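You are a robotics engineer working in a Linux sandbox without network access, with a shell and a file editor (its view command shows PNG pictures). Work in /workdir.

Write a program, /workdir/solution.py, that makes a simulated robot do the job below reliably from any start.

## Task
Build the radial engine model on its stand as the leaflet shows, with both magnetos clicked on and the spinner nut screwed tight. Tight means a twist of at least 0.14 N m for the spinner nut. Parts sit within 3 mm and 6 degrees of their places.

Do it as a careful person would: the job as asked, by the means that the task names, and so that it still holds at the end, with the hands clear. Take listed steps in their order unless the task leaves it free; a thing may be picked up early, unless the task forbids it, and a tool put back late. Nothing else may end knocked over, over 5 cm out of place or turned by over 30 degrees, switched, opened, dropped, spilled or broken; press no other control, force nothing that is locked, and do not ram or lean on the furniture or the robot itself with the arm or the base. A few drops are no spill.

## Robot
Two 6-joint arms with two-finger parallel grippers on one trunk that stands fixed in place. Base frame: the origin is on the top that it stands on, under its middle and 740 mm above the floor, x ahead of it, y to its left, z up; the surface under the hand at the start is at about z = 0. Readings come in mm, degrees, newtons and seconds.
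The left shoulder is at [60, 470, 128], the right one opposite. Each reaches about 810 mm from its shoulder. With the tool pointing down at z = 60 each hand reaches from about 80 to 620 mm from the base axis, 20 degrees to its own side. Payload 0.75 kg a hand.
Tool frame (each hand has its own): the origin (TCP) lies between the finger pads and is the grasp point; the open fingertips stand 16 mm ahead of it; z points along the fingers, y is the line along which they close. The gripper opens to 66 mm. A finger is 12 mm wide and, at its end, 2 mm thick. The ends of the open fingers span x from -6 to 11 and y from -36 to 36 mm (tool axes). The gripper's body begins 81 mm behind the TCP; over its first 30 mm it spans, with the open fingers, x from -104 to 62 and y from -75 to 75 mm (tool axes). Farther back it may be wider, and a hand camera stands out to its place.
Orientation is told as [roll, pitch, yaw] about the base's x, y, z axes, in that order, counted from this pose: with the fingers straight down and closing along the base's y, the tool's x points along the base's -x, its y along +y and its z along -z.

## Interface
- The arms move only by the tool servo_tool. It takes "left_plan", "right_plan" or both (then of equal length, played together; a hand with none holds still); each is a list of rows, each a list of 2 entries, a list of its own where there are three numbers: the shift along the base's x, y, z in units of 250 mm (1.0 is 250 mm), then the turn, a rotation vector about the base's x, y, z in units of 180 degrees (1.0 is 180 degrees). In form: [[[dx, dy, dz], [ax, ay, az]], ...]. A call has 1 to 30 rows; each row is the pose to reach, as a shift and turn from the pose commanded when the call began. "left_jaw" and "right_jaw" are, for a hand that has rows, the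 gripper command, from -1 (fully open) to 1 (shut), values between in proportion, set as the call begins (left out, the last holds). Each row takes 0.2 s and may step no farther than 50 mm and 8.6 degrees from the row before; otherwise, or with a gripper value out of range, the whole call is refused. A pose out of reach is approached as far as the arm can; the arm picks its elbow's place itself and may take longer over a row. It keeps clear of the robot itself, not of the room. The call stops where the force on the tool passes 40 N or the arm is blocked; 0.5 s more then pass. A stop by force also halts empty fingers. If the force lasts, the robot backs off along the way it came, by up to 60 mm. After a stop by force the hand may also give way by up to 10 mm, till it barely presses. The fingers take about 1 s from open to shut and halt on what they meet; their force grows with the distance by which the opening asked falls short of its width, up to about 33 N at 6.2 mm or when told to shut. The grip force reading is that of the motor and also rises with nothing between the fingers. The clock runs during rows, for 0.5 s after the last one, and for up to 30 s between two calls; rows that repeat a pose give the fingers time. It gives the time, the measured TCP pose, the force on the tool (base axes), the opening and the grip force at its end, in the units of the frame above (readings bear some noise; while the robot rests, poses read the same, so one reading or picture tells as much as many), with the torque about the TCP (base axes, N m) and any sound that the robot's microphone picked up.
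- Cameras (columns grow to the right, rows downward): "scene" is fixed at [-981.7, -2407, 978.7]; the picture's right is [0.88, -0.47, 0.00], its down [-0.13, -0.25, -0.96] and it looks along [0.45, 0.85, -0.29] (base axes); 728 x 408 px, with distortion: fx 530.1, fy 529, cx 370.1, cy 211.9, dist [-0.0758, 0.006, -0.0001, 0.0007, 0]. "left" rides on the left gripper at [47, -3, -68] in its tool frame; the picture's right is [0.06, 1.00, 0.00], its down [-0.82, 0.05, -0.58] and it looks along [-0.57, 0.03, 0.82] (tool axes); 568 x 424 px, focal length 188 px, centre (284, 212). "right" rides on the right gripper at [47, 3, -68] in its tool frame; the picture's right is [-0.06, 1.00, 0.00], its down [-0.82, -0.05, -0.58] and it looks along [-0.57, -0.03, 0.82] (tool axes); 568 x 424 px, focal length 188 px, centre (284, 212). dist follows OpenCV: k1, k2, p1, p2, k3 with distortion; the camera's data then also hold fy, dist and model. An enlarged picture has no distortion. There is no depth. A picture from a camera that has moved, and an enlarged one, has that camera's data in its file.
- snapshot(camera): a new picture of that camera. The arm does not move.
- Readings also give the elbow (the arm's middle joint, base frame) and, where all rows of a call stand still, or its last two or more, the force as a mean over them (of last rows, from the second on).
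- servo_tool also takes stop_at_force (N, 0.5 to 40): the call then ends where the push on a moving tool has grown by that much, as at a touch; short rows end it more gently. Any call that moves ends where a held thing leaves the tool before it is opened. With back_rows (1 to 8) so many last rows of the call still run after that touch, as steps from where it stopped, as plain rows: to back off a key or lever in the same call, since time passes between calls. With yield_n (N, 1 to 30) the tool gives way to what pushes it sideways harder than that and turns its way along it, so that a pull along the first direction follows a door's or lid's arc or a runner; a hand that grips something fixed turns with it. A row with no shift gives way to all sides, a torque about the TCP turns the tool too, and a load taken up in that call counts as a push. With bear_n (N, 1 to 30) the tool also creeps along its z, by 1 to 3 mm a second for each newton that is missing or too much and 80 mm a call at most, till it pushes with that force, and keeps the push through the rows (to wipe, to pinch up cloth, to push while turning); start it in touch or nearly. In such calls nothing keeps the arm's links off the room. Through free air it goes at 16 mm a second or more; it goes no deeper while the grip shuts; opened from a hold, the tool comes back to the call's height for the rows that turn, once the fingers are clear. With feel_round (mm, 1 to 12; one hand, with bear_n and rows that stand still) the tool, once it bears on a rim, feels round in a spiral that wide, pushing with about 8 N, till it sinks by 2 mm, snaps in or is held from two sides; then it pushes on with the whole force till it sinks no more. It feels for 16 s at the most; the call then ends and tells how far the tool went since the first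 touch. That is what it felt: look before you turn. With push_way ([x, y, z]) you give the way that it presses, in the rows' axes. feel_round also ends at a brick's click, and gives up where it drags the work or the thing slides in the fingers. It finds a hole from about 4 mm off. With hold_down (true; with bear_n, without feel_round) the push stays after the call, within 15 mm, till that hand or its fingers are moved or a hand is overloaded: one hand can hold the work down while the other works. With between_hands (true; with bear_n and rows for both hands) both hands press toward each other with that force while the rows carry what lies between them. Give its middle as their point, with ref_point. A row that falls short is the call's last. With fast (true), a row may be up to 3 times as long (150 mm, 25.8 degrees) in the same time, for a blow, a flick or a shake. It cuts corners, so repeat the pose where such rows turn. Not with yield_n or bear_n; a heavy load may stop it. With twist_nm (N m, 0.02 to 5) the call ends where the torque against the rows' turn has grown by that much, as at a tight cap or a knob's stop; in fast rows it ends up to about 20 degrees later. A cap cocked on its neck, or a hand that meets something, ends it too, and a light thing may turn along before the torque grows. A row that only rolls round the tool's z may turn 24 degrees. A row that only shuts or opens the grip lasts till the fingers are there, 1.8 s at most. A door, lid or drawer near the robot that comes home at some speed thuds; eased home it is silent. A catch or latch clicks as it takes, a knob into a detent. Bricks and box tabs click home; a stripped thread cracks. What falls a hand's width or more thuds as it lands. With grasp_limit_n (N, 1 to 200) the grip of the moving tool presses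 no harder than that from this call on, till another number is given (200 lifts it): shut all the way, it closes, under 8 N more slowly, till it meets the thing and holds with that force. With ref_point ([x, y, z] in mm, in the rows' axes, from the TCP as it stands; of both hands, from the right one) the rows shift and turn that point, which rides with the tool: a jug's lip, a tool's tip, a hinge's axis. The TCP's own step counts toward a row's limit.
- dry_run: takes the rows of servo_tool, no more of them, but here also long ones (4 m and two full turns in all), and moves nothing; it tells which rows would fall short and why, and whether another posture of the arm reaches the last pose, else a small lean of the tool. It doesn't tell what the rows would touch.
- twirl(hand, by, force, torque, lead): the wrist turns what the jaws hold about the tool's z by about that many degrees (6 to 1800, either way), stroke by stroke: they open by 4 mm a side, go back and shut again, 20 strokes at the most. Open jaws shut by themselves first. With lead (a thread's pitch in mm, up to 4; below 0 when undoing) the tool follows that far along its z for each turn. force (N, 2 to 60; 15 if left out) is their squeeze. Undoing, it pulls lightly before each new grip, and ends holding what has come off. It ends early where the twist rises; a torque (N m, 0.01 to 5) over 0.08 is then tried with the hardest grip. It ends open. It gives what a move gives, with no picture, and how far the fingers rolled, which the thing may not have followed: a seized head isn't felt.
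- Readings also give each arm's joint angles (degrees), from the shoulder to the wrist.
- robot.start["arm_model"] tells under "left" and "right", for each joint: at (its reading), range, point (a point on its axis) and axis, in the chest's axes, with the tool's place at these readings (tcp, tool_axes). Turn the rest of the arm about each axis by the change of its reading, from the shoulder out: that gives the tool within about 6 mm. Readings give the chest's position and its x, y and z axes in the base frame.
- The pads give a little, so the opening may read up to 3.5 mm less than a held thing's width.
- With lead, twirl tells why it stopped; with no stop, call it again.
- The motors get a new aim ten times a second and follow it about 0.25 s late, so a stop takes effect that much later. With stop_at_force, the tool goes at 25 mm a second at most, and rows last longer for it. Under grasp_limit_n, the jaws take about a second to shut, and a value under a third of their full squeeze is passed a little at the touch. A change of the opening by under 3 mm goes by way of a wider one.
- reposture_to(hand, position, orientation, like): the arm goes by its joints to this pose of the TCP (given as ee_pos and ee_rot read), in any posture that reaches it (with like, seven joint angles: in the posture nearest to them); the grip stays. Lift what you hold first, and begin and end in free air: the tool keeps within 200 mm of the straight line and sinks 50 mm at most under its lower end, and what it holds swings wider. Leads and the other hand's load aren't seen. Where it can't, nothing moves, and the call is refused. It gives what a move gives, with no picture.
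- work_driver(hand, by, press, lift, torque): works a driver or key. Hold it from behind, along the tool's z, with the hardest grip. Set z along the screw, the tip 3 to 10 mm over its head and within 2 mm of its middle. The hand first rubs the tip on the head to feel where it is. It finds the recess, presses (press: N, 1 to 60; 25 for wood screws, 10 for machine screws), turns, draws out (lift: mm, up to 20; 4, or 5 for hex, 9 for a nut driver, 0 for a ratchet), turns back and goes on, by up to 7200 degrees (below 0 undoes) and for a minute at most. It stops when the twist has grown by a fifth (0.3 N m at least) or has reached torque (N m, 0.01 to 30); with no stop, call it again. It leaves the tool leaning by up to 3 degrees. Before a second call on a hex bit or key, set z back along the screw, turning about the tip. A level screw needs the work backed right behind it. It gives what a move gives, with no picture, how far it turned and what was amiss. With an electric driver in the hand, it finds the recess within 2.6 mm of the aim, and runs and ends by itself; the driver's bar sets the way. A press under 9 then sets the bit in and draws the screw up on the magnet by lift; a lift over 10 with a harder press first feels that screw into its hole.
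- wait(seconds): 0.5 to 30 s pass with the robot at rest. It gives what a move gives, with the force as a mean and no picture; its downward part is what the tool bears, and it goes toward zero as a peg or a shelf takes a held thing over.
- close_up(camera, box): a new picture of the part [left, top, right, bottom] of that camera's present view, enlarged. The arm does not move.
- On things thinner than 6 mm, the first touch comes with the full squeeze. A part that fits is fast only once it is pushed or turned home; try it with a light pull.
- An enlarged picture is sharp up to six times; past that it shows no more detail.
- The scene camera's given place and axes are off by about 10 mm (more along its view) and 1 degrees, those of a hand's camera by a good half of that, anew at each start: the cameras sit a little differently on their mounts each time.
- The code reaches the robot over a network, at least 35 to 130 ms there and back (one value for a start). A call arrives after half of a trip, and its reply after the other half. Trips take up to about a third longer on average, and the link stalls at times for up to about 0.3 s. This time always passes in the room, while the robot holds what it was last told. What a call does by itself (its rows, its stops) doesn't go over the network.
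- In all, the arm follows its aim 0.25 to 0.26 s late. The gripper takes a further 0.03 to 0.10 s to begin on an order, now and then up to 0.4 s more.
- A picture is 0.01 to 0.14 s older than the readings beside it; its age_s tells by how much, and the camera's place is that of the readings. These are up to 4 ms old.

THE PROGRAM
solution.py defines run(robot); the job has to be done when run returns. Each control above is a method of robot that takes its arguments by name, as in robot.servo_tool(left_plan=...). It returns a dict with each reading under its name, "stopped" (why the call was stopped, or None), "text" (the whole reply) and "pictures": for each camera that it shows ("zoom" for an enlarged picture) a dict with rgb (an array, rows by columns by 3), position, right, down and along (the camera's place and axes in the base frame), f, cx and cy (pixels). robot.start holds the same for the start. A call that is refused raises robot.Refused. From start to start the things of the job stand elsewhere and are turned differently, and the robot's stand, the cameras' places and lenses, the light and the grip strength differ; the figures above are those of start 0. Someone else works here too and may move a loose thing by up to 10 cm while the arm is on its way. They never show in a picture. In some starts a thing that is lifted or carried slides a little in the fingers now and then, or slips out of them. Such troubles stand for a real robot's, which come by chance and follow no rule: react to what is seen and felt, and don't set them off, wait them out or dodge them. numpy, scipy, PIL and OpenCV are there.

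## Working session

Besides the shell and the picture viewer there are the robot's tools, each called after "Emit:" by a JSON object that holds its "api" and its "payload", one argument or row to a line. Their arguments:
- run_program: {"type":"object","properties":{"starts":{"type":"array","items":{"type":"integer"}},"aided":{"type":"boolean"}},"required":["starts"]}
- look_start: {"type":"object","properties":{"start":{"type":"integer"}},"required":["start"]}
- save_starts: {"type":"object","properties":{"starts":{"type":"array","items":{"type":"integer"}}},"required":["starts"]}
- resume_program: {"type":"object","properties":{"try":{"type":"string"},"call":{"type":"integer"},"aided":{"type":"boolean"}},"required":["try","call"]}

Start 0 reads:
time: 0.0
left_ee_pos: [367.5, 348.5, 297.8]
left_ee_rot: [0.5, 1.0, -0.1]
left_force: [0.1, 0.6, -0.4]
left_wrist_torque: [0.03, 0.0, 0.01]
left_finger_gap: 65.7
left_gripper_force: 0.1
left_joint angles: [21.6, -3.3, 0.0, 80.6, -0.1, 103.9, 21.5]
left_elbow: [97.6, 453.6, 429.8]
right_ee_pos: [394.7, -470.1, 201.7]
right_ee_rot: [-0.1, 1.2, -0.2]
right_force: [-0.4, 0.4, -0.5]
right_wrist_torque: [-0.02, -0.02, -0.01]
right_finger_gap: 66.0
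right_gripper_force: 0.0
right_joint angles: [0.0, -3.7, 0.0, 99.4, -0.1, 85.5, 0.2]
right_elbow: [99.1, -469.5, 434.6]
chest position: [0.1, -0.1, 128.0]
chest axes: [[1.0, 0.0, 0.0], [0.0, 1.0, 0.0], [0.0, 0.0, 1.0]]
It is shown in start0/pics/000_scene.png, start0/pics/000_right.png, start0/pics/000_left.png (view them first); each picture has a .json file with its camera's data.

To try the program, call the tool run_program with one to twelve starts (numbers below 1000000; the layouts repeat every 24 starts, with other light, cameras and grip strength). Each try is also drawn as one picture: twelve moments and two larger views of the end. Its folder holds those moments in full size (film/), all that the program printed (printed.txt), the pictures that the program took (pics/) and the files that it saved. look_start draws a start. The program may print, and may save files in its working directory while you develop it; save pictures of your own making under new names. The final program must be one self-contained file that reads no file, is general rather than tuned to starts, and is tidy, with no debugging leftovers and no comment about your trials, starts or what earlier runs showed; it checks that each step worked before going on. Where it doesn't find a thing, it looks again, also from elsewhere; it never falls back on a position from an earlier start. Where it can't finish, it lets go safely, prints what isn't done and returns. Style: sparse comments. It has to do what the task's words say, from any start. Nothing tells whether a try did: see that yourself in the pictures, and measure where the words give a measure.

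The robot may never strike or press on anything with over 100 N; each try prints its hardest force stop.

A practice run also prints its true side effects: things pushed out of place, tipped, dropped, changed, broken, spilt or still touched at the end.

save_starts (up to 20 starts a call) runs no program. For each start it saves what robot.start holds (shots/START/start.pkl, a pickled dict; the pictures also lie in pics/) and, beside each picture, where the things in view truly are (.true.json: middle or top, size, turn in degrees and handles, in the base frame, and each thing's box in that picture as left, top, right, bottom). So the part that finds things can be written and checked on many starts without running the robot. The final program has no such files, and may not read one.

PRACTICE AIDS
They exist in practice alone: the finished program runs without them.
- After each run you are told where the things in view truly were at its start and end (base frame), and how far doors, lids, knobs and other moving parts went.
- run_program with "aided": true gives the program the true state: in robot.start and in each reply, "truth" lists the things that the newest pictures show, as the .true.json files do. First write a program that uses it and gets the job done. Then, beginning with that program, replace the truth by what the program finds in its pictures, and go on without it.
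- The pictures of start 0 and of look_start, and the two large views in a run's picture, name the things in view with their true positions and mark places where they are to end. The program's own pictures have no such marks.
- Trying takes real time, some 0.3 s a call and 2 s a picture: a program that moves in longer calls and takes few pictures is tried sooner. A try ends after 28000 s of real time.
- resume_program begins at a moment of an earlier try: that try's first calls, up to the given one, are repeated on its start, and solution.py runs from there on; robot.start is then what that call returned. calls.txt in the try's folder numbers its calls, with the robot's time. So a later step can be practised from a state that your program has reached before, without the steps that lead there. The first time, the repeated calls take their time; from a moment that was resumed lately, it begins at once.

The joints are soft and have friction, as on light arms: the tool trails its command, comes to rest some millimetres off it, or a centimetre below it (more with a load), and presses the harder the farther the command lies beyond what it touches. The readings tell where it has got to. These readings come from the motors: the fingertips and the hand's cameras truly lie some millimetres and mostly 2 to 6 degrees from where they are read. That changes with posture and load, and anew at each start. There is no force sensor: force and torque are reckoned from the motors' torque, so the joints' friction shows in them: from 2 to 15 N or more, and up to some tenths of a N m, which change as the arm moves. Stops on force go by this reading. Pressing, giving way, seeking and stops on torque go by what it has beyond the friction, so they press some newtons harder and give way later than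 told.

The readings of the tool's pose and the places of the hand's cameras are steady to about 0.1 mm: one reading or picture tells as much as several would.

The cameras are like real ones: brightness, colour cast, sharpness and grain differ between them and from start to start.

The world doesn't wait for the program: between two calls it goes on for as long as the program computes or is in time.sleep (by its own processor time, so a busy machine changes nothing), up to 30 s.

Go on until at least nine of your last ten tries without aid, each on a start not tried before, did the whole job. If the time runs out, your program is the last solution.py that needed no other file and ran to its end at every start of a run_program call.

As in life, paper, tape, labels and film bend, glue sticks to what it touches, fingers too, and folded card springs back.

```bash
cd /workdir; ls -laR . | head -60; cat start0/pics/*.json; nproc; free -g; python3 -c "import cv2,scipy,numpy;print(cv2.__version__,scipy.__version__,numpy.__version__)"; pip list 2>/dev/null
```

```text
.:
total 16
drwxr-xr-x  4 agent agent 4096 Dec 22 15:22 .
drwxr-xr-x 22 root  root  4096 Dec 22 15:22 ..
drwxr-xr-x  2 agent agent 4096 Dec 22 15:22 pics
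drwxr-xr-x  3 agent agent 4096 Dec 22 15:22 start0

./pics:
total 8
drwxr-xr-x 2 agent agent 4096 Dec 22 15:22 .
drwxr-xr-x 4 agent agent 4096 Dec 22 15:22 ..

./start0:
total 12
drwxr-xr-x 3 agent agent 4096 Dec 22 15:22 .
drwxr-xr-x 4 agent agent 4096 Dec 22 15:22 ..
drwxr-xr-x 2 agent agent 4096 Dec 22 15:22 pics

./start0/pics:
total 1004
drwxr-xr-x 2 agent agent   4096 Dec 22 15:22 .
drwxr-xr-x 3 agent agent   4096 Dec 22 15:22 ..
-rw-r--r-- 1 agent agent    194 Jan  1  1970 000_left.json
-rw-r--r-- 1 agent agent 329665 Jan  1  1970 000_left.png
-rw-r--r-- 1 agent agent    198 Jan  1  1970 000_right.json
-rw-r--r-- 1 agent agent 315093 Jan  1  1970 000_right.png
-rw-r--r-- 1 agent agent    276 Jan  1  1970 000_scene.json
-rw-r--r-- 1 agent agent 359973 Jan  1  1970 000_scene.png
{"position": [321.7, 345.7, 367.0], "right": [-0.0573, 0.9983, 0.009], "down": [0.8265, 0.0424, 0.5613], "along": [0.5601, 0.0396, -0.8275], "f": 187.9, "cx": 284.0, "cy": 212.0, "age_s": 0.052}{"position": [349.1, -467.1, 271.1], "right": [0.0639, 0.9979, -0.0033], "down": [0.8283, -0.0513, 0.5579], "along": [0.5565, -0.0384, -0.8299], "f": 187.9, "cx": 284.0, "cy": 212.0, "age_s": 0.033}{"position": [-981.7, -2407.0, 978.7], "right": [0.8821, -0.4711, 0.0], "down": [-0.1348, -0.2524, -0.9582], "along": [0.4514, 0.8452, -0.2861], "f": 530.1, "cx": 370.1, "cy": 211.9, "fy": 529.0, "dist": [-0.0758, 0.006, -0.0001, 0.0007, 0], "model": "radial", "age_s": 0.046}2
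               total        used        free      shared  buff/cache   available
Mem:               3           0           3           0           0           3
Swap:              0           0           0
4.12.0 1.16.1 2.3.5
```

View /workdir/start0/pics/000_scene.png

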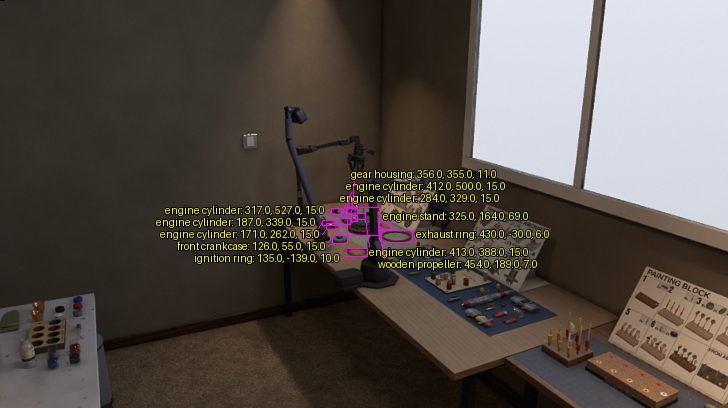

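View /workdir/start0/pics/000_right.png

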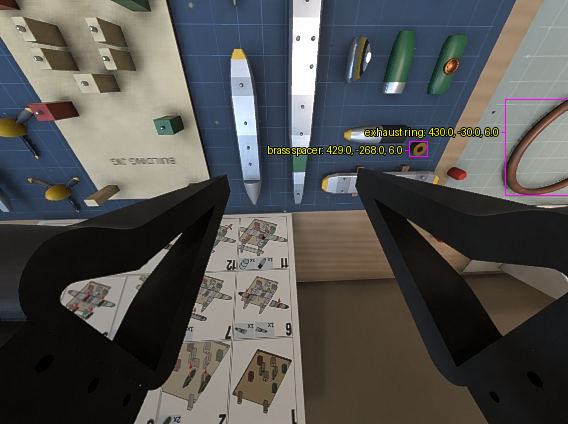

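View /workdir/start0/pics/000_left.png

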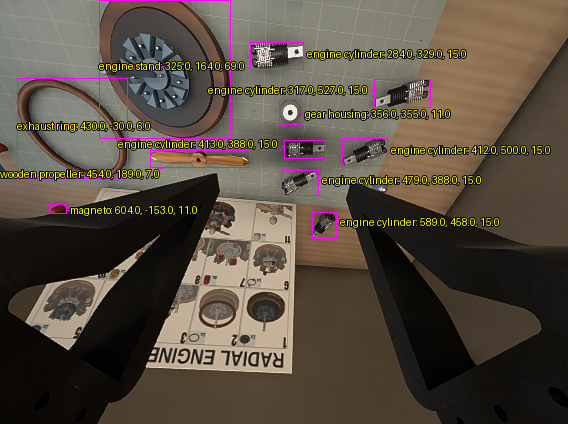

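Emit:
{"api": "save_starts", "payload": {
  "starts": [0,1,2,3,4,5,6,7,8,9,10,11,12,13,14,15,16,17,18,19]
}}

```text
shots/0: start.pkl, pics/000_scene.true.json, pics/000_right.true.json, pics/000_left.true.json
shots/1: start.pkl, pics/000_scene.true.json, pics/000_right.true.json, pics/000_left.true.json
shots/2: start.pkl, pics/000_scene.true.json, pics/000_right.true.json, pics/000_left.true.json
shots/3: start.pkl, pics/000_scene.true.json, pics/000_right.true.json, pics/000_left.true.json
shots/4: start.pkl, pics/000_scene.true.json, pics/000_right.true.json, pics/000_left.true.json
shots/5: start.pkl, pics/000_scene.true.json, pics/000_right.true.json, pics/000_left.true.json
shots/6: start.pkl, pics/000_scene.true.json, pics/000_right.true.json, pics/000_left.true.json
shots/7: start.pkl, pics/000_scene.true.json, pics/000_right.true.json, pics/000_left.true.json
shots/8: start.pkl, pics/000_scene.true.json, pics/000_right.true.json, pics/000_left.true.json
shots/9: start.pkl, pics/000_scene.true.json, pics/000_right.true.json, pics/000_left.true.json
shots/10: start.pkl, pics/000_scene.true.json, pics/000_right.true.json, pics/000_left.true.json
shots/11: start.pkl, pics/000_scene.true.json, pics/000_right.true.json, pics/000_left.true.json
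shots/12: start.pkl, pics/000_scene.true.json, pics/000_right.true.json, pics/000_left.true.json
shots/13: start.pkl, pics/000_scene.true.json, pics/000_right.true.json, pics/000_left.true.json
shots/14: start.pkl, pics/000_scene.true.json, pics/000_right.true.json, pics/000_left.true.json
shots/15: start.pkl, pics/000_scene.true.json, pics/000_right.true.json, pics/000_left.true.json
shots/16: start.pkl, pics/000_scene.true.json, pics/000_right.true.json, pics/000_left.true.json
shots/17: start.pkl, pics/000_scene.true.json, pics/000_right.true.json, pics/000_left.true.json
shots/18: start.pkl, pics/000_scene.true.json, pics/000_right.true.json, pics/000_left.true.json
shots/19: start.pkl, pics/000_scene.true.json, pics/000_right.true.json, pics/000_left.true.json
```

Emit:
{"api": "look_start", "payload": {
  "start": 1
}}

```text
time: 0.0
left_ee_pos: [337.6, 104.0, 253.2]
left_ee_rot: [1.1, 0.7, -0.2]
left_force: [0.2, 0.3, 0.2]
left_wrist_torque: [0.03, 0.05, 0.0]
left_finger_gap: 66.0
left_gripper_force: 0.1
left_joint angles: [52.9, 23.3, 0.0, 52.7, -0.1, 105.4, 52.5]
left_elbow: [160.2, 330.6, 381.5]
right_ee_pos: [329.0, -125.4, 219.8]
right_ee_rot: [-0.9, 0.8, 0.5]
right_force: [0.3, 0.2, -0.3]
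right_wrist_torque: [-0.01, 0.01, -0.01]
right_finger_gap: 66.1
right_gripper_force: 0.1
right_joint angles: [52.0, 16.4, 0.0, 69.7, 0.1, 95.2, 51.5]
right_elbow: [148.5, -356.7, 402.4]
chest position: [0.0, 0.1, 128.1]
chest axes: [[1.0, 0.0004, 0.0], [-0.0004, 1.0, 0.0], [0.0, 0.0, 1.0]]
pictures: runs/002_start1/pics/000_scene.png, runs/002_start1/pics/000_right.png, runs/002_start1/pics/000_left.png
```

```bash
cd /workdir; ls -R shots/0; for f in shots/0/pics/*.true.json; do echo $f; cat $f; echo; done; python3 -c "
import pickle
d=pickle.load(open('shots/0/start.pkl','rb'))
for k,v in d.items():
    if k!='pictures': print(k,v)
for k,v in d['pictures'].items():
    print(k,{a:(b if a!='rgb' else b.shape) for a,b in v.items()})
"
```

```text
shots/0:
pics
start.pkl

shots/0/pics:
000_left.json
000_left.png
000_left.true.json
000_right.json
000_right.png
000_right.true.json
000_scene.json
000_scene.png
000_scene.true.json
shots/0/pics/000_left.true.json
{"time_s": 0.0, "things": [{"name": "engine stand", "centre": [325.0, 164.0, 69.0], "size": [180.0, 180.0, 138.0], "yaw": -90.0, "tilt": 0, "foot_top_z": [0.0, 139.0], "box": [99, 0, 230, 138]}, {"name": "exhaust ring", "centre": [430.0, -30.0, 6.0], "size": [171.0, 168.0, 12.0], "yaw": -90.0, "tilt": 0, "foot_top_z": [0.0, 12.0], "box": [17, 78, 127, 178]}, {"name": "engine cylinder", "centre": [284.0, 329.0, 15.0], "size": [74.0, 27.0, 30.0], "yaw": -80.0, "tilt": 0, "foot_top_z": [0.0, 30.0], "box": [250, 42, 303, 69]}, {"name": "engine cylinder", "centre": [187.0, 339.0, 15.0], "size": [74.0, 27.0, 30.0], "yaw": -174.0, "tilt": 0, "foot_top_z": [0.0, 30.0]}, {"name": "engine cylinder", "centre": [479.0, 388.0, 15.0], "size": [74.0, 27.0, 30.0], "yaw": -58.0, "tilt": 0, "foot_top_z": [0.0, 30.0], "box": [281, 170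, 318, 195]}, {"name": "engine cylinder", "centre": [171.0, 262.0, 15.0], "size": [74.0, 27.0, 30.0], "yaw": 154.0, "tilt": 0, "foot_top_z": [0.0, 30.0]}, {"name": "engine cylinder", "centre": [589.0, 458.0, 15.0], "size": [74.0, 27.0, 30.0], "yaw": 160.0, "tilt": 0, "foot_top_z": [0.0, 30.0], "box": [312, 212, 336, 238]}, {"name": "engine cylinder", "centre": [317.0, 527.0, 15.0], "size": [74.0, 27.0, 30.0], "yaw": 111.0, "tilt": 0, "foot_top_z": [0.0, 30.0], "box": [374, 79, 430, 107]}, {"name": "engine cylinder", "centre": [412.0, 500.0, 15.0], "size": [74.0, 27.0, 30.0], "yaw": 122.0, "tilt": 0, "foot_top_z": [0.0, 30.0], "box": [342, 138, 387, 165]}, {"name": "engine cylinder", "centre": [413.0, 388.0, 15.0], "size": [74.0, 27.0, 30.0], "yaw": -82.0, "tilt": 0, "foot_top_z": [0.0, 30.0], "box": [284, 140, 325, 158]}, {"name": "front crankcase", "centre": [126.0, 55.0, 15.0], "size": [84.0, 83.0, 30.0], "yaw": 109.0, "tilt": 0, "foot_top_z": [0.0, 30.0]}, {"name": "ignition ring", "centre": [135.0, -139.0, 10.0], "size": [101.0, 116.0, 20.0], "yaw": 58.0, "tilt": 0, "foot_top_z": [0.0, 20.0]}, {"name": "gear housing", "centre": [356.0, 355.0, 11.0], "size": [37.0, 37.0, 22.0], "yaw": 176.0, "tilt": 0, "foot_top_z": [0.0, 22.0], "box": [279, 99, 301, 124]}, {"name": "brass spacer", "centre": [429.0, -268.0, 6.0], "size": [18.0, 18.0, 12.0], "yaw": -94.0, "tilt": 0, "foot_top_z": [0.0, 12.0]}, {"name": "wooden propeller", "centre": [454.0, 189.0, 7.0], "size": [190.0, 28.0, 14.0], "yaw": -88.0, "tilt": 0, "foot_top_z": [0.0, 14.0], "box": [150, 150, 249, 167]}, {"name": "magneto", "centre": [604.0, -153.0, 11.0], "size": [16.0, 16.0, 21.0], "yaw": 1.0, "tilt": 0, "foot_top_z": [0.0, 21.0], "box": [50, 204, 66, 213]}]}
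shots/0/pics/000_right.true.json
{"time_s": 0.0, "things": [{"name": "engine stand", "centre": [325.0, 164.0, 69.0], "size": [180.0, 180.0, 138.0], "yaw": -90.0, "tilt": 0, "foot_top_z": [0.0, 139.0]}, {"name": "exhaust ring", "centre": [430.0, -30.0, 6.0], "size": [171.0, 168.0, 12.0], "yaw": -90.0, "tilt": 0, "foot_top_z": [0.0, 12.0], "box": [505, 99, 568, 195]}, {"name": "engine cylinder", "centre": [284.0, 329.0, 15.0], "size": [74.0, 27.0, 30.0], "yaw": -80.0, "tilt": 0, "foot_top_z": [0.0, 30.0]}, {"name": "engine cylinder", "centre": [187.0, 339.0, 15.0], "size": [74.0, 27.0, 30.0], "yaw": -174.0, "tilt": 0, "foot_top_z": [0.0, 30.0]}, {"name": "engine cylinder", "centre": [479.0, 388.0, 15.0], "size": [74.0, 27.0, 30.0], "yaw": -58.0, "tilt": 0, "foot_top_z": [0.0, 30.0]}, {"name": "engine cylinder", "centre": [171.0, 262.0, 15.0], "size": [74.0, 27.0, 30.0], "yaw": 154.0, "tilt": 0, "foot_top_z": [0.0, 30.0]}, {"name": "engine cylinder", "centre": [589.0, 458.0, 15.0], "size": [74.0, 27.0, 30.0], "yaw": 160.0, "tilt": 0, "foot_top_z": [0.0, 30.0]}, {"name": "engine cylinder", "centre": [317.0, 527.0, 15.0], "size": [74.0, 27.0, 30.0], "yaw": 111.0, "tilt": 0, "foot_top_z": [0.0, 30.0]}, {"name": "engine cylinder", "centre": [412.0, 500.0, 15.0], "size": [74.0, 27.0, 30.0], "yaw": 122.0, "tilt": 0, "foot_top_z": [0.0, 30.0]}, {"name": "engine cylinder", "centre": [413.0, 388.0, 15.0], "size": [74.0, 27.0, 30.0], "yaw": -82.0, "tilt": 0, "foot_top_z": [0.0, 30.0]}, {"name": "front crankcase", "centre": [126.0, 55.0, 15.0], "size": [84.0, 83.0, 30.0], "yaw": 109.0, "tilt": 0, "foot_top_z": [0.0, 30.0]}, {"name": "ignition ring", "centre": [135.0, -139.0, 10.0], "size": [101.0, 116.0, 20.0], "yaw": 58.0, "tilt": 0, "foot_top_z": [0.0, 20.0]}, {"name": "gear housing",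 "centre": [356.0, 355.0, 11.0], "size": [37.0, 37.0, 22.0], "yaw": 176.0, "tilt": 0, "foot_top_z": [0.0, 22.0]}, {"name": "brass spacer", "centre": [429.0, -268.0, 6.0], "size": [18.0, 18.0, 12.0], "yaw": -94.0, "tilt": 0, "foot_top_z": [0.0, 12.0], "box": [409, 141, 427, 156]}, {"name": "wooden propeller", "centre": [454.0, 189.0, 7.0], "size": [190.0, 28.0, 14.0], "yaw": -88.0, "tilt": 0, "foot_top_z": [0.0, 14.0]}, {"name": "magneto", "centre": [604.0, -153.0, 11.0], "size": [16.0, 16.0, 21.0], "yaw": 1.0, "tilt": 0, "foot_top_z": [0.0, 21.0]}]}
shots/0/pics/000_scene.true.json
{"time_s": 0.0, "things": [{"name": "engine stand", "centre": [325.0, 164.0, 69.0], "size": [180.0, 180.0, 138.0], "yaw": -90.0, "tilt": 0, "foot_top_z": [0.0, 139.0], "box": [347, 207, 379, 235]}, {"name": "exhaust ring", "centre": [430.0, -30.0, 6.0], "size": [171.0, 168.0, 12.0], "yaw": -90.0, "tilt": 0, "foot_top_z": [0.0, 12.0], "box": [381, 230, 412, 242]}, {"name": "engine cylinder", "centre": [284.0, 329.0, 15.0], "size": [74.0, 27.0, 30.0], "yaw": -80.0, "tilt": 0, "foot_top_z": [0.0, 30.0], "box": [340, 218, 350, 224]}, {"name": "engine cylinder", "centre": [187.0, 339.0, 15.0], "size": [74.0, 27.0, 30.0], "yaw": -174.0, "tilt": 0, "foot_top_z": [0.0, 30.0], "box": [322, 220, 335, 225]}, {"name": "engine cylinder", "centre": [479.0, 388.0, 15.0], "size": [74.0, 27.0, 30.0], "yaw": -58.0, "tilt": 0, "foot_top_z": [0.0, 30.0]}, {"name": "engine cylinder", "centre": [171.0, 262.0, 15.0], "size": [74.0, 27.0, 30.0], "yaw": 154.0, "tilt": 0, "foot_top_z": [0.0, 30.0], "box": [326, 223, 339, 229]}, {"name": "engine cylinder", "centre": [589.0, 458.0, 15.0], "size": [74.0, 27.0, 30.0], "yaw": 160.0, "tilt": 0, "foot_top_z": [0.0, 30.0]}, {"name": "engine cylinder", "centre": [317.0, 527.0,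 15.0], "size": [74.0, 27.0, 30.0], "yaw": 111.0, "tilt": 0, "foot_top_z": [0.0, 30.0], "box": [331, 208, 341, 214]}, {"name": "engine cylinder", "centre": [412.0, 500.0, 15.0], "size": [74.0, 27.0, 30.0], "yaw": 122.0, "tilt": 0, "foot_top_z": [0.0, 30.0], "box": [346, 208, 357, 213]}, {"name": "engine cylinder", "centre": [413.0, 388.0, 15.0], "size": [74.0, 27.0, 30.0], "yaw": -82.0, "tilt": 0, "foot_top_z": [0.0, 30.0], "box": [355, 213, 365, 219]}, {"name": "front crankcase", "centre": [126.0, 55.0, 15.0], "size": [84.0, 83.0, 30.0], "yaw": 109.0, "tilt": 0, "foot_top_z": [0.0, 30.0], "box": [332, 235, 347, 243]}, {"name": "ignition ring", "centre": [135.0, -139.0, 10.0], "size": [101.0, 116.0, 20.0], "yaw": 58.0, "tilt": 0, "foot_top_z": [0.0, 20.0], "box": [346, 248, 367, 256]}, {"name": "gear housing", "centre": [356.0, 355.0, 11.0], "size": [37.0, 37.0, 22.0], "yaw": 176.0, "tilt": 0, "foot_top_z": [0.0, 22.0], "box": [351, 215, 357, 221]}, {"name": "brass spacer", "centre": [429.0, -268.0, 6.0], "size": [18.0, 18.0, 12.0], "yaw": -94.0, "tilt": 0, "foot_top_z": [0.0, 12.0]}, {"name": "wooden propeller", "centre": [454.0, 189.0, 7.0], "size": [190.0, 28.0, 14.0], "yaw": -88.0, "tilt": 0, "foot_top_z": [0.0, 14.0], "box": [378, 222, 390, 229]}, {"name": "magneto", "centre": [604.0, -153.0, 11.0], "size": [16.0, 16.0, 21.0], "yaw": 1.0, "tilt": 0, "foot_top_z": [0.0, 21.0]}]}
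stopped None
text time: 0.0
left_ee_pos: [367.5, 348.5, 297.8]
left_ee_rot: [0.5, 1.0, -0.1]
left_force: [0.1, 0.6, -0.4]
left_wrist_torque: [0.03, 0.0, 0.01]
left_finger_gap: 65.7
left_gripper_force: 0.1
left_joint angles: [21.6, -3.3, 0.0, 80.6, -0.1, 103.9, 21.5]
left_elbow: [97.6, 453.6, 429.8]
right_ee_pos: [394.7, -470.1, 201.7]
right_ee_rot: [-0.1, 1.2, -0.2]
right_force: [-0.4, 0.4, -0.5]
right_wrist_torque: [-0.02, -0.02, -0.01]
right_finger_gap: 66.0
right_gripper_force: 0.0
right_joint angles: [0.0, -3.7, 0.0, 99.4, -0.1, 85.5, 0.2]
right_elbow: [99.1, -469.5, 434.6]
chest position: [0.1, -0.1, 128.0]
chest axes: [[1.0, 0.0, 0.0], [0.0, 1.0, 0.0], [0.0, 0.0, 1.0]]
time 0.0
left_ee_pos [367.5, 348.5, 297.8]
left_ee_rot [0.5, 1.0, -0.1]
left_force [0.1, 0.6, -0.4]
left_wrist_torque [0.03, 0.0, 0.01]
left_finger_gap 65.7
left_gripper_force 0.1
left_joint angles [21.6, -3.3, 0.0, 80.6, -0.1, 103.9, 21.5]
left_elbow [97.6, 453.6, 429.8]
right_ee_pos [394.7, -470.1, 201.7]
right_ee_rot [-0.1, 1.2, -0.2]
right_force [-0.4, 0.4, -0.5]
right_wrist_torque [-0.02, -0.02, -0.01]
right_finger_gap 66.0
right_gripper_force 0.0
right_joint angles [0.0, -3.7, 0.0, 99.4, -0.1, 85.5, 0.2]
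right_elbow [99.1, -469.5, 434.6]
chest position [0.1, -0.1, 128.0]
chest axes [[1.0, 0.0, 0.0], [0.0, 1.0, 0.0], [0.0, 0.0, 1.0]]
arm_model {'left': {'at': [21.64, -3.35, 0.0, 80.58, -0.07, 103.89, 21.48], 'range': [[-175.0, 175.0], [-104.0, 70.0], [0.0, 0.0], [2.0, 178.0], [-175.0, 175.0], [-105.0, 126.0], [-175.0, 175.0]], 'point': [[60.0, 470.0, -48.0], [60.0, 470.0, 0.0], [60.0, 470.0, 0.0], [99.0, 454.5, 303.0], [280.3, 382.6, 347.2], [370.9, 346.6, 369.3], [369.1, 347.5, 264.6]], 'axis': [[0.0, 0.0, -1.0], [0.3688, 0.9295, 0.0], [0.0, 0.0, 0.0], [0.3688, 0.9295, 0.0], [-0.9065, 0.3597, -0.221], [0.3686, 0.9296, 0.0012], [0.0178, -0.0084, 0.9998]], 'slides': [False, False, False, False, False, False, False], 'tcp': [367.5, 348.3, 169.6], 'tool_axes': [[-0.9999, 0.0018, 0.017], [0.0019, 1.0, 0.0083], [-0.017, 0.0083, -0.9998]]}, 'right': {'at': [0.04, -3.67, 0.0, 99.37, -0.09, 85.55, 0.2], 'range': [[-175.0, 175.0], [-104.0, 70.0], [0.0, 0.0], [2.0, 178.0], [-175.0, 175.0], [-105.0, 126.0], [-175.0, 175.0]], 'point': [[60.0, -470.0, -48.0], [60.0, -470.0, 0.0], [60.0, -470.0, 0.0], [100.2, -470.0, 303.2], [299.2, -469.8, 283.4], [398.7, -469.8, 273.5], [396.5, -469.9, 168.7]], 'axis': [[0.0, 0.0, 1.0], [-0.0007, 1.0, 0.0], [0.0, 0.0, 0.0], [-0.0007, 1.0, 0.0], [0.9951, 0.0007, -0.0992], [-0.0009, 1.0, -0.0016], [-0.0217, -0.0016, -0.9998]], 'slides': [False, False, False, False, False, False, False], 'tcp': [394.5, -470.1, 73.8], 'tool_axes': [[-0.9998, 0.0034, 0.0209], [0.0033, 1.0, -0.0017], [-0.0209, -0.0016, -0.9998]]}}
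scene {'position': array([ -981.7, -2407. ,   978.7]), 'right': array([ 0.8821, -0.4711,  0.    ]), 'down': array([-0.1348, -0.2524, -0.9582]), 'along': array([ 0.4514,  0.8452, -0.2861]), 'f': 530.1, 'cx': 370.1, 'cy': 211.9, 'fy': 529.0, 'dist': array([-0.0758,  0.006 , -0.0001,  0.0007,  0.    ]), 'model': 'radial', 'age_s': 0.046, 'rgb': (408, 728, 3)}
right {'position': array([ 349.1, -467.1,  271.1]), 'right': array([ 0.0639,  0.9979, -0.0033]), 'down': array([ 0.8283, -0.0513,  0.5579]), 'along': array([ 0.5565, -0.0384, -0.8299]), 'f': 187.9, 'cx': 284.0, 'cy': 212.0, 'age_s': 0.033, 'rgb': (424, 568, 3)}
left {'position': array([321.7, 345.7, 367. ]), 'right': array([-0.0573,  0.9983,  0.009 ]), 'down': array([0.8265, 0.0424, 0.5613]), 'along': array([ 0.5601,  0.0396, -0.8275]), 'f': 187.9, 'cx': 284.0, 'cy': 212.0, 'age_s': 0.052, 'rgb': (424, 568, 3)}
```

View /workdir/runs/002_start1/pics/000_left.png

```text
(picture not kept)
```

View /workdir/runs/002_start1/pics/000_right.png

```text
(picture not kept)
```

View /workdir/runs/002_start1/pics/000_scene.png

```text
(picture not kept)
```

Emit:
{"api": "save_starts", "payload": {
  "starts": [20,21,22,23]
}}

```text
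shots/20: start.pkl, pics/000_scene.true.json, pics/000_right.true.json, pics/000_left.true.json
shots/21: start.pkl, pics/000_scene.true.json, pics/000_right.true.json, pics/000_left.true.json
shots/22: start.pkl, pics/000_scene.true.json, pics/000_right.true.json, pics/000_left.true.json
shots/23: start.pkl, pics/000_scene.true.json, pics/000_right.true.json, pics/000_left.true.json
```

```bash
cd /workdir; mkdir -p dev; cat > dev/lay.py <<'E'
import json,pickle,glob,numpy as np,cv2
tiles=[]
for s in range(24):
    th={}
    for f in glob.glob(f'shots/{s}/pics/*.true.json'):
        for t in json.load(open(f))['things']:
            th[(t['name'],tuple(t['centre']))]=t
    d=pickle.load(open(f'shots/{s}/start.pkl','rb'))
    from collections import Counter
    c=Counter(k[0] for k in th)
    st=[t for t in th.values() if t['name']=='engine stand']
    print(s,'L',d['left_ee_pos'],'R',d['right_ee_pos'],'scene',d['pictures']['scene']['position'],'f',d['pictures']['left']['f'],d['pictures']['right']['f'],d['pictures']['left']['rgb'].shape, 'dist' in d['pictures']['left'])
    print('   ncyl',c['engine cylinder'],' '.join(f"{t['name'].split()[0][:4]}({t['centre'][0]:.0f},{t['centre'][1]:.0f},{t['yaw']:.0f})" for t in th.values() if t['name']!='engine cylinder'))
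    im=np.full((200,340,3),255,np.uint8)
    P=lambda x,y:(int(170-y/4),int(190-x/4))
    for t in th.values():
        r=cv2.boxPoints(((t['centre'][0],t['centre'][1]),(t['size'][0],t['size'][1]),t['yaw']))
        col={'engine cylinder':(0,0,0),'magneto':(0,0,255),'brass spacer':(0,180,180),'exhaust ring':(0,80,160),'ignition ring':(0,160,255),'front crankcase':(255,0,0),'gear housing':(0,200,0)}.get(t['name'],(128,128,128))
        cv2.polylines(im,[np.array([P(*p) for p in r])],True,col,1)
    cv2.circle(im,P(60,470),12,(255,0,255));cv2.circle(im,P(60,-470),12,(255,0,255))
    cv2.putText(im,str(s),(5,15),0,.5,(0,0,0));cv2.rectangle(im,(0,0),(339,199),(0,0,0))
    tiles.append(im)
cv2.imwrite('dev/lay.png',np.vstack([np.hstack(tiles[i*4:i*4+4]) for i in range(6)]))
E
python3 dev/lay.py
```

```text
0 L [367.5, 348.5, 297.8] R [394.7, -470.1, 201.7] scene [ -981.7 -2407.    978.7] f 187.9 187.9 (424, 568, 3) False
   ncyl 8 engi(325,164,-90) exha(430,-30,-90) fron(126,55,109) igni(135,-139,58) gear(356,355,176) bras(429,-268,-94) wood(454,189,-88) magn(604,-153,1)
1 L [337.6, 104.0, 253.2] R [329.0, -125.4, 219.8] scene [-402.5 -935.4  701.9] f 187.9 187.9 (424, 568, 3) False
   ncyl 9 engi(322,81,-177) exha(430,-130,-90) fron(143,-67,26) igni(247,-253,-79) gear(254,256,126) bras(572,-279,88) wood(500,90,-89)
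2 L [301.1, 186.4, 246.0] R [348.6, -45.0, 217.5] scene [-551.4 -804.4  601.9] f 187.9 187.9 (424, 568, 3) False
   ncyl 9 engi(351,71,-93) exha(430,-130,-90) fron(167,-84,-60) igni(163,-253,121) gear(268,358,-144) bras(571,-249,54) wood(487,75,-92)
3 L [347.8, 231.0, 220.0] R [348.3, -47.0, 217.0] scene [-410.5 -475.9  498.5] f 187.9 187.9 (424, 568, 3) False
   ncyl 9 engi(330,130,-90) exha(430,-80,-90) fron(201,-34,-174) igni(253,-163,-87) gear(230,461,165) bras(363,-252,134) wood(499,129,-88)
4 L [326.0, 134.8, 218.7] R [352.7, -223.0, 219.2] scene [  16.1 -823.6  323.6] f 187.9 187.9 (424, 568, 3) False
   ncyl 9 engi(342,28,-89) exha(415,-224,-93) fron(260,-129,-103) igni(217,-279,-44) bras(599,-256,-110) wood(471,-8,-89) magn(343,-346,16)
5 L [318.2, 272.0, 282.0] R [287.2, -9.8, 218.4] scene [  -78.5 -1125.9   546.1] f 187.9 187.9 (424, 568, 3) False
   ncyl 9 engi(314,117,92) exha(421,-115,-97) fron(188,-93,-96) igni(159,-242,2) gear(366,303,127) bras(371,-298,177) wood(496,109,94)
6 L [319.3, 150.3, 219.2] R [315.1, -159.8, 250.6] scene [-379.1 -626.4  465.5] f 187.9 187.9 (424, 568, 3) False
   ncyl 9 engi(280,30,-90) exha(380,-180,-90) fron(229,-141,-84) igni(145,-265,-91) gear(219,378,147) bras(369,-294,15) wood(435,88,-90)
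7 L [334.4, 252.0, 269.5] R [340.5, -86.6, 217.8] scene [ -628.8 -1341.5   703.4] f 187.9 187.9 (424, 568, 3) False
   ncyl 9 engi(352,90,-93) exha(427,-151,-94) fron(252,-66,91) igni(105,-127,107) gear(354,266,21) bras(222,-327,50) wood(478,70,-88)
8 L [354.8, 484.1, 288.2] R [286.4, 6.7, 216.9] scene [-483.8 -446.   365.1] f 187.9 187.9 (424, 568, 3) False
   ncyl 9 engi(327,184,-89) exha(423,-16,-93) fron(104,111,70) igni(135,-49,-176) gear(314,522,2) bras(390,-220,-165) wood(465,210,-83)
9 L [351.1, 227.3, 242.2] R [341.3, -83.1, 217.5] scene [  56.1 -816.8  346.1] f 187.9 187.9 (424, 568, 3) False
   ncyl 9 engi(333,96,-89) exha(378,-119,-92) fron(154,-34,-30) igni(136,-233,64) gear(257,415,-124) bras(437,-290,104) wood(492,130,-96)
10 L [316.3, 341.9, 306.7] R [285.9, -17.5, 217.2] scene [-331.3 -666.   328.5] f 187.9 187.9 (424, 568, 3) False
   ncyl 9 engi(333,63,-89) exha(392,-155,-92) fron(126,24,-34) igni(170,-214,96) gear(293,462,-48) bras(542,-182,1) wood(489,71,-80)
11 L [312.6, 166.2, 269.5] R [312.6, -164.6, 288.1] scene [-546.3 -852.5  578.8] f 187.9 187.9 (424, 568, 3) False
   ncyl 9 engi(331,67,-91) exha(430,-130,-90) fron(265,-85,-90) igni(166,-213,-89) gear(257,521,132) bras(540,-265,-121) wood(494,86,-93)
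12 L [337.7, 102.9, 244.7] R [313.5, -161.0, 219.5] scene [-419.6 -598.6  435.2] f 187.9 187.9 (424, 568, 3) False
   ncyl 8 engi(318,25,-90) exha(430,-180,-90) fron(275,-151,-88) igni(259,-261,-91) gear(215,315,104) bras(79,-188,-134) wood(483,46,-83) magn(471,-321,103)
13 L [314.1, 277.1, 331.2] R [346.1, -59.7, 217.2] scene [-349.  -569.7  503.2] f 187.9 187.9 (424, 568, 3) False
   ncyl 9 engi(336,92,-88) exha(414,-165,-86) fron(265,-85,-90) igni(114,-237,-42) gear(285,436,163) bras(632,-186,85) wood(471,66,-84)
14 L [387.5, 292.5, 219.6] R [286.6, -14.6, 217.1] scene [ -875.1 -1161.2   561.4] f 187.9 187.9 (424, 568, 3) False
   ncyl 8 engi(332,28,-90) exha(413,-214,-85) fron(137,-42,-71) igni(127,-237,77) gear(160,364,-152) bras(569,-222,-169) wood(469,78,-84) magn(192,-131,35)
15 L [310.8, 168.1, 277.9] R [341.7, -81.3, 217.6] scene [ -66.8  234.7 1411. ] f 187.9 187.9 (424, 568, 3) False
   ncyl 9 engi(343,41,-90) exha(435,-177,-89) fron(138,-50,15) igni(215,-200,-88) gear(277,473,9) bras(552,-228,179) wood(478,45,-88)
16 L [327.1, 133.6, 218.6] R [321.8, -142.8, 219.3] scene [-391.7 -561.2  457.1] f 187.9 187.9 (424, 568, 3) False
   ncyl 9 engi(325,40,-90) exha(430,-169,-93) fron(162,-59,-12) igni(176,-277,88) gear(385,476,-153) bras(240,-153,139) wood(467,53,-102)
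17 L [329.5, 258.5, 248.9] R [287.2, -7.9, 217.2] scene [-363.6 -521.8  355.7] f 187.9 187.9 (424, 568, 3) False
   ncyl 8 engi(344,123,-87) exha(430,-80,-90) fron(259,-38,-92) igni(242,-152,-92) gear(307,311,118) bras(630,-137,129) wood(475,172,-89) magn(580,-121,10)
18 L [316.9, 156.6, 219.5] R [343.1, -74.6, 217.8] scene [-365.9 -511.9  359.2] f 187.9 187.9 (424, 568, 3) False
   ncyl 9 engi(330,80,-90) exha(430,-130,-90) fron(261,-86,6) igni(184,-210,-95) gear(191,27,165) bras(565,-190,122) wood(482,69,-89)
19 L [326.8, 260.5, 256.4] R [287.0, -10.1, 218.0] scene [ -662.7 -1249.4   644. ] f 187.9 187.9 (424, 568, 3) False
   ncyl 9 engi(162,102,176) exha(430,-130,-90) fron(228,-63,-107) igni(270,-208,-89) gear(454,490,27) bras(503,-289,102) wood(490,119,-90)
20 L [315.2, 161.5, 268.3] R [321.4, -145.8, 273.0] scene [-401.9 -636.2  521.3] f 187.9 187.9 (424, 568, 3) False
   ncyl 9 engi(330,80,-90) exha(421,-141,-87) fron(144,-7,5) igni(218,-207,-37) bras(585,-333,-108) wood(502,153,-91) magn(578,-177,-180)
21 L [304.4, 288.0, 320.0] R [348.8, -47.8, 217.0] scene [-563.9 -779.3  562.5] f 187.9 187.9 (424, 568, 3) False
   ncyl 9 engi(320,72,-87) exha(431,-146,-94) fron(263,-92,-83) igni(235,-258,156) gear(553,353,132) bras(413,-312,-38) wood(448,135,-91)
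22 L [331.3, 121.2, 219.4] R [262.4, -119.7, 279.2] scene [  -41.  -1171.7   517.6] f 187.9 187.9 (424, 568, 3) False
   ncyl 9 engi(222,60,-8) exha(412,-224,-102) fron(208,-114,-63) igni(180,-312,123) gear(374,261,128) bras(557,-265,-144) wood(474,21,-102)
23 L [377.0, 310.4, 257.3] R [348.3, -51.5, 217.2] scene [ 105.5 -786.   420.5] f 187.9 187.9 (424, 568, 3) False
   ncyl 9 engi(330,80,-90) exha(391,-164,-98) fron(158,26,137) igni(167,-146,21) bras(542,-208,113) wood(478,96,-97) magn(261,-226,14)
```

View /workdir/dev/lay.png

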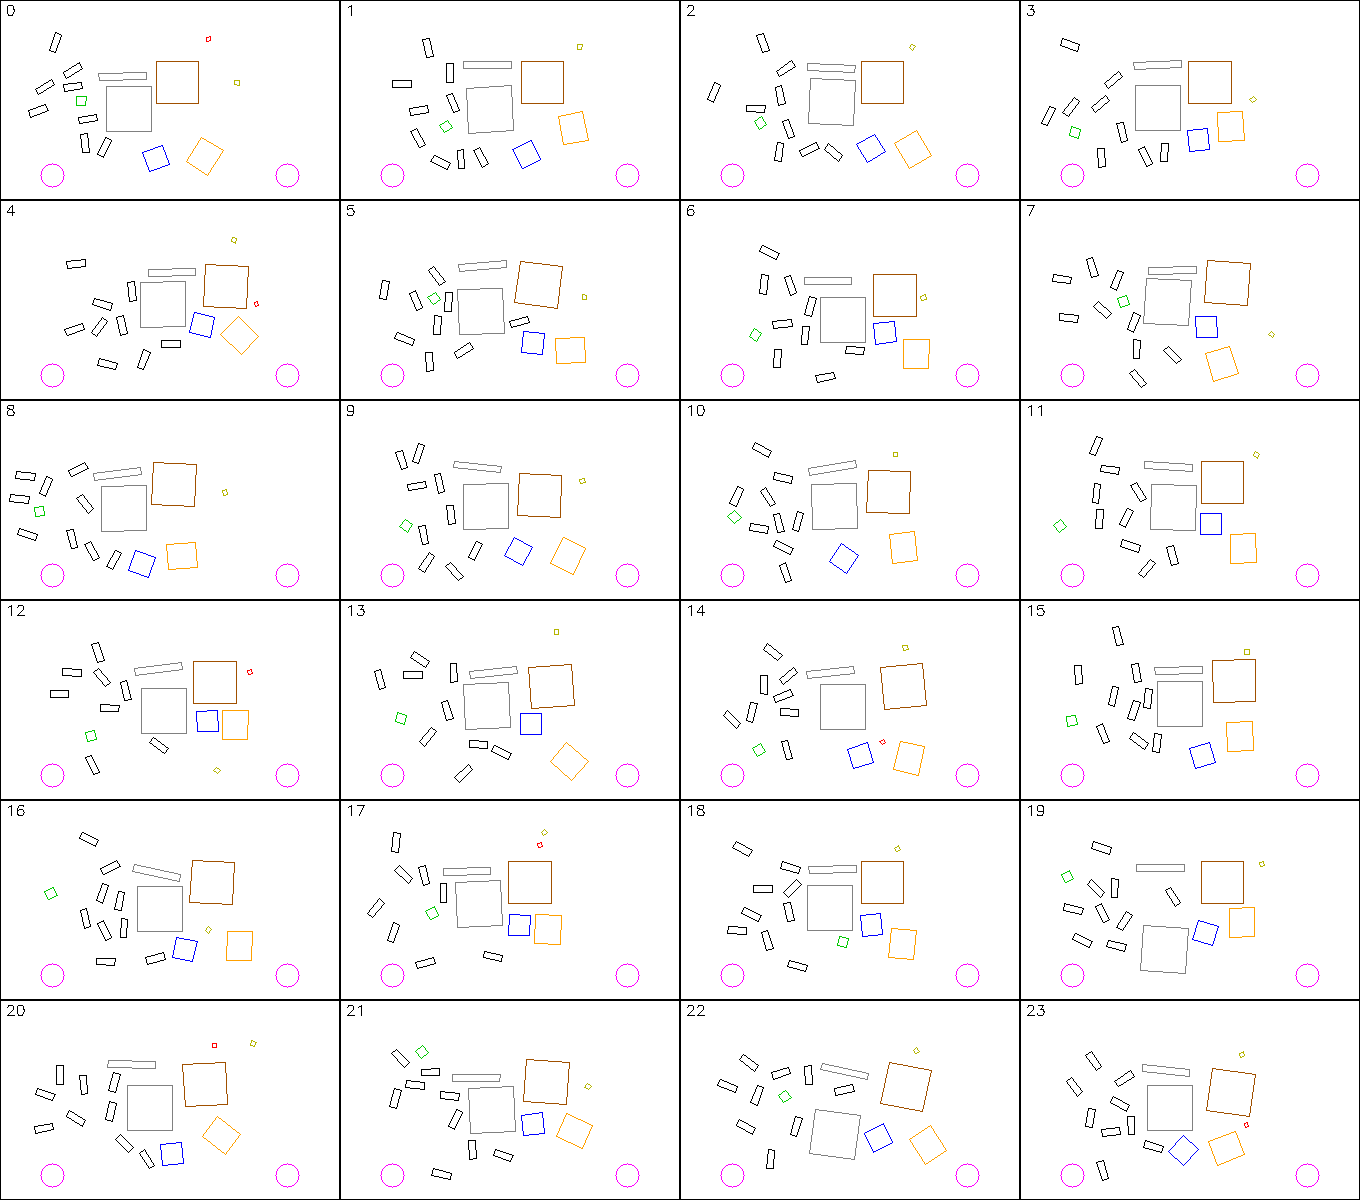

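```bash
cd /workdir; cat > dev/mont.py <<'E'
import sys,cv2,numpy as np
def mont(files,out,cols,w=None,rot=False):
    ims=[cv2.imread(f) if isinstance(f,str) else f for f in files]
    if rot: ims=[cv2.rotate(i,cv2.ROTATE_180) for i in ims]
    w=w or ims[0].shape[1]; h=int(ims[0].shape[0]*w/ims[0].shape[1])
    o=[]
    for k,i in enumerate(ims):
        s=min(w/i.shape[1],h/i.shape[0]); r=cv2.resize(i,(int(i.shape[1]*s),int(i.shape[0]*s)),interpolation=cv2.INTER_AREA)
        t=np.zeros((h,w,3),np.uint8); t[:r.shape[0],:r.shape[1]]=r; cv2.putText(t,str(k),(3,14),0,.5,(0,255,255)); o.append(t)
    while len(o)%cols:o.append(np.zeros((h,w,3),np.uint8))
    cv2.imwrite(out,np.vstack([np.hstack(o[i:i+cols]) for i in range(0,len(o),cols)]))
if __name__=='__main__':
    a=sys.argv[1:]
    rot='-r' in a
    a=[x for x in a if x!='-r']
    mont(a[3:],a[0],int(a[1]),int(a[2]),rot)
E
python3 dev/mont.py dev/m.png 3 600 shots/{3,4,8,9,15,17,19,22,23}/pics/000_scene.png
cat > solution.py <<'E'
import numpy as np, pickle
from scipy.spatial.transform import Rotation as Rot
def run(robot):
    s=robot.start
    print(s['text'])
    print(s.get('truth'))
    def mv(d,rv,n,hand='left',**k):
        rows=[[list(np.array(d)*(i+1)/n/250),list(np.array(rv)*(i+1)/n/180)] for i in range(n)]
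        r=robot.servo_tool(**{hand+'_plan':rows},**k)
        print(r['text']); print(r.keys(), {k:v['rgb'].shape for k,v in r['pictures'].items()})
        return r
    r=robot.close_up(camera='left',box=[200,20,340,160]); print(r['text'],{k:(v if k!='rgb' else v.shape) for k,v in r['pictures']['zoom'].items()})
    r=robot.close_up(camera='left',box=[225,55,315,135])
    mv([0,-150,0],[0,0,0],6,'right')
    r=mv([170,-100,-10],[0,-15,0],8)
    r=robot.snapshot(camera='left')
    for b in [[150,100,420,330],[190,130,290,205],[280,130,380,205],[190,200,290,275],[280,200,380,275]]:
        r=robot.close_up(camera='left',box=b); print(r['text'])
E
```

```text
(no output)
```

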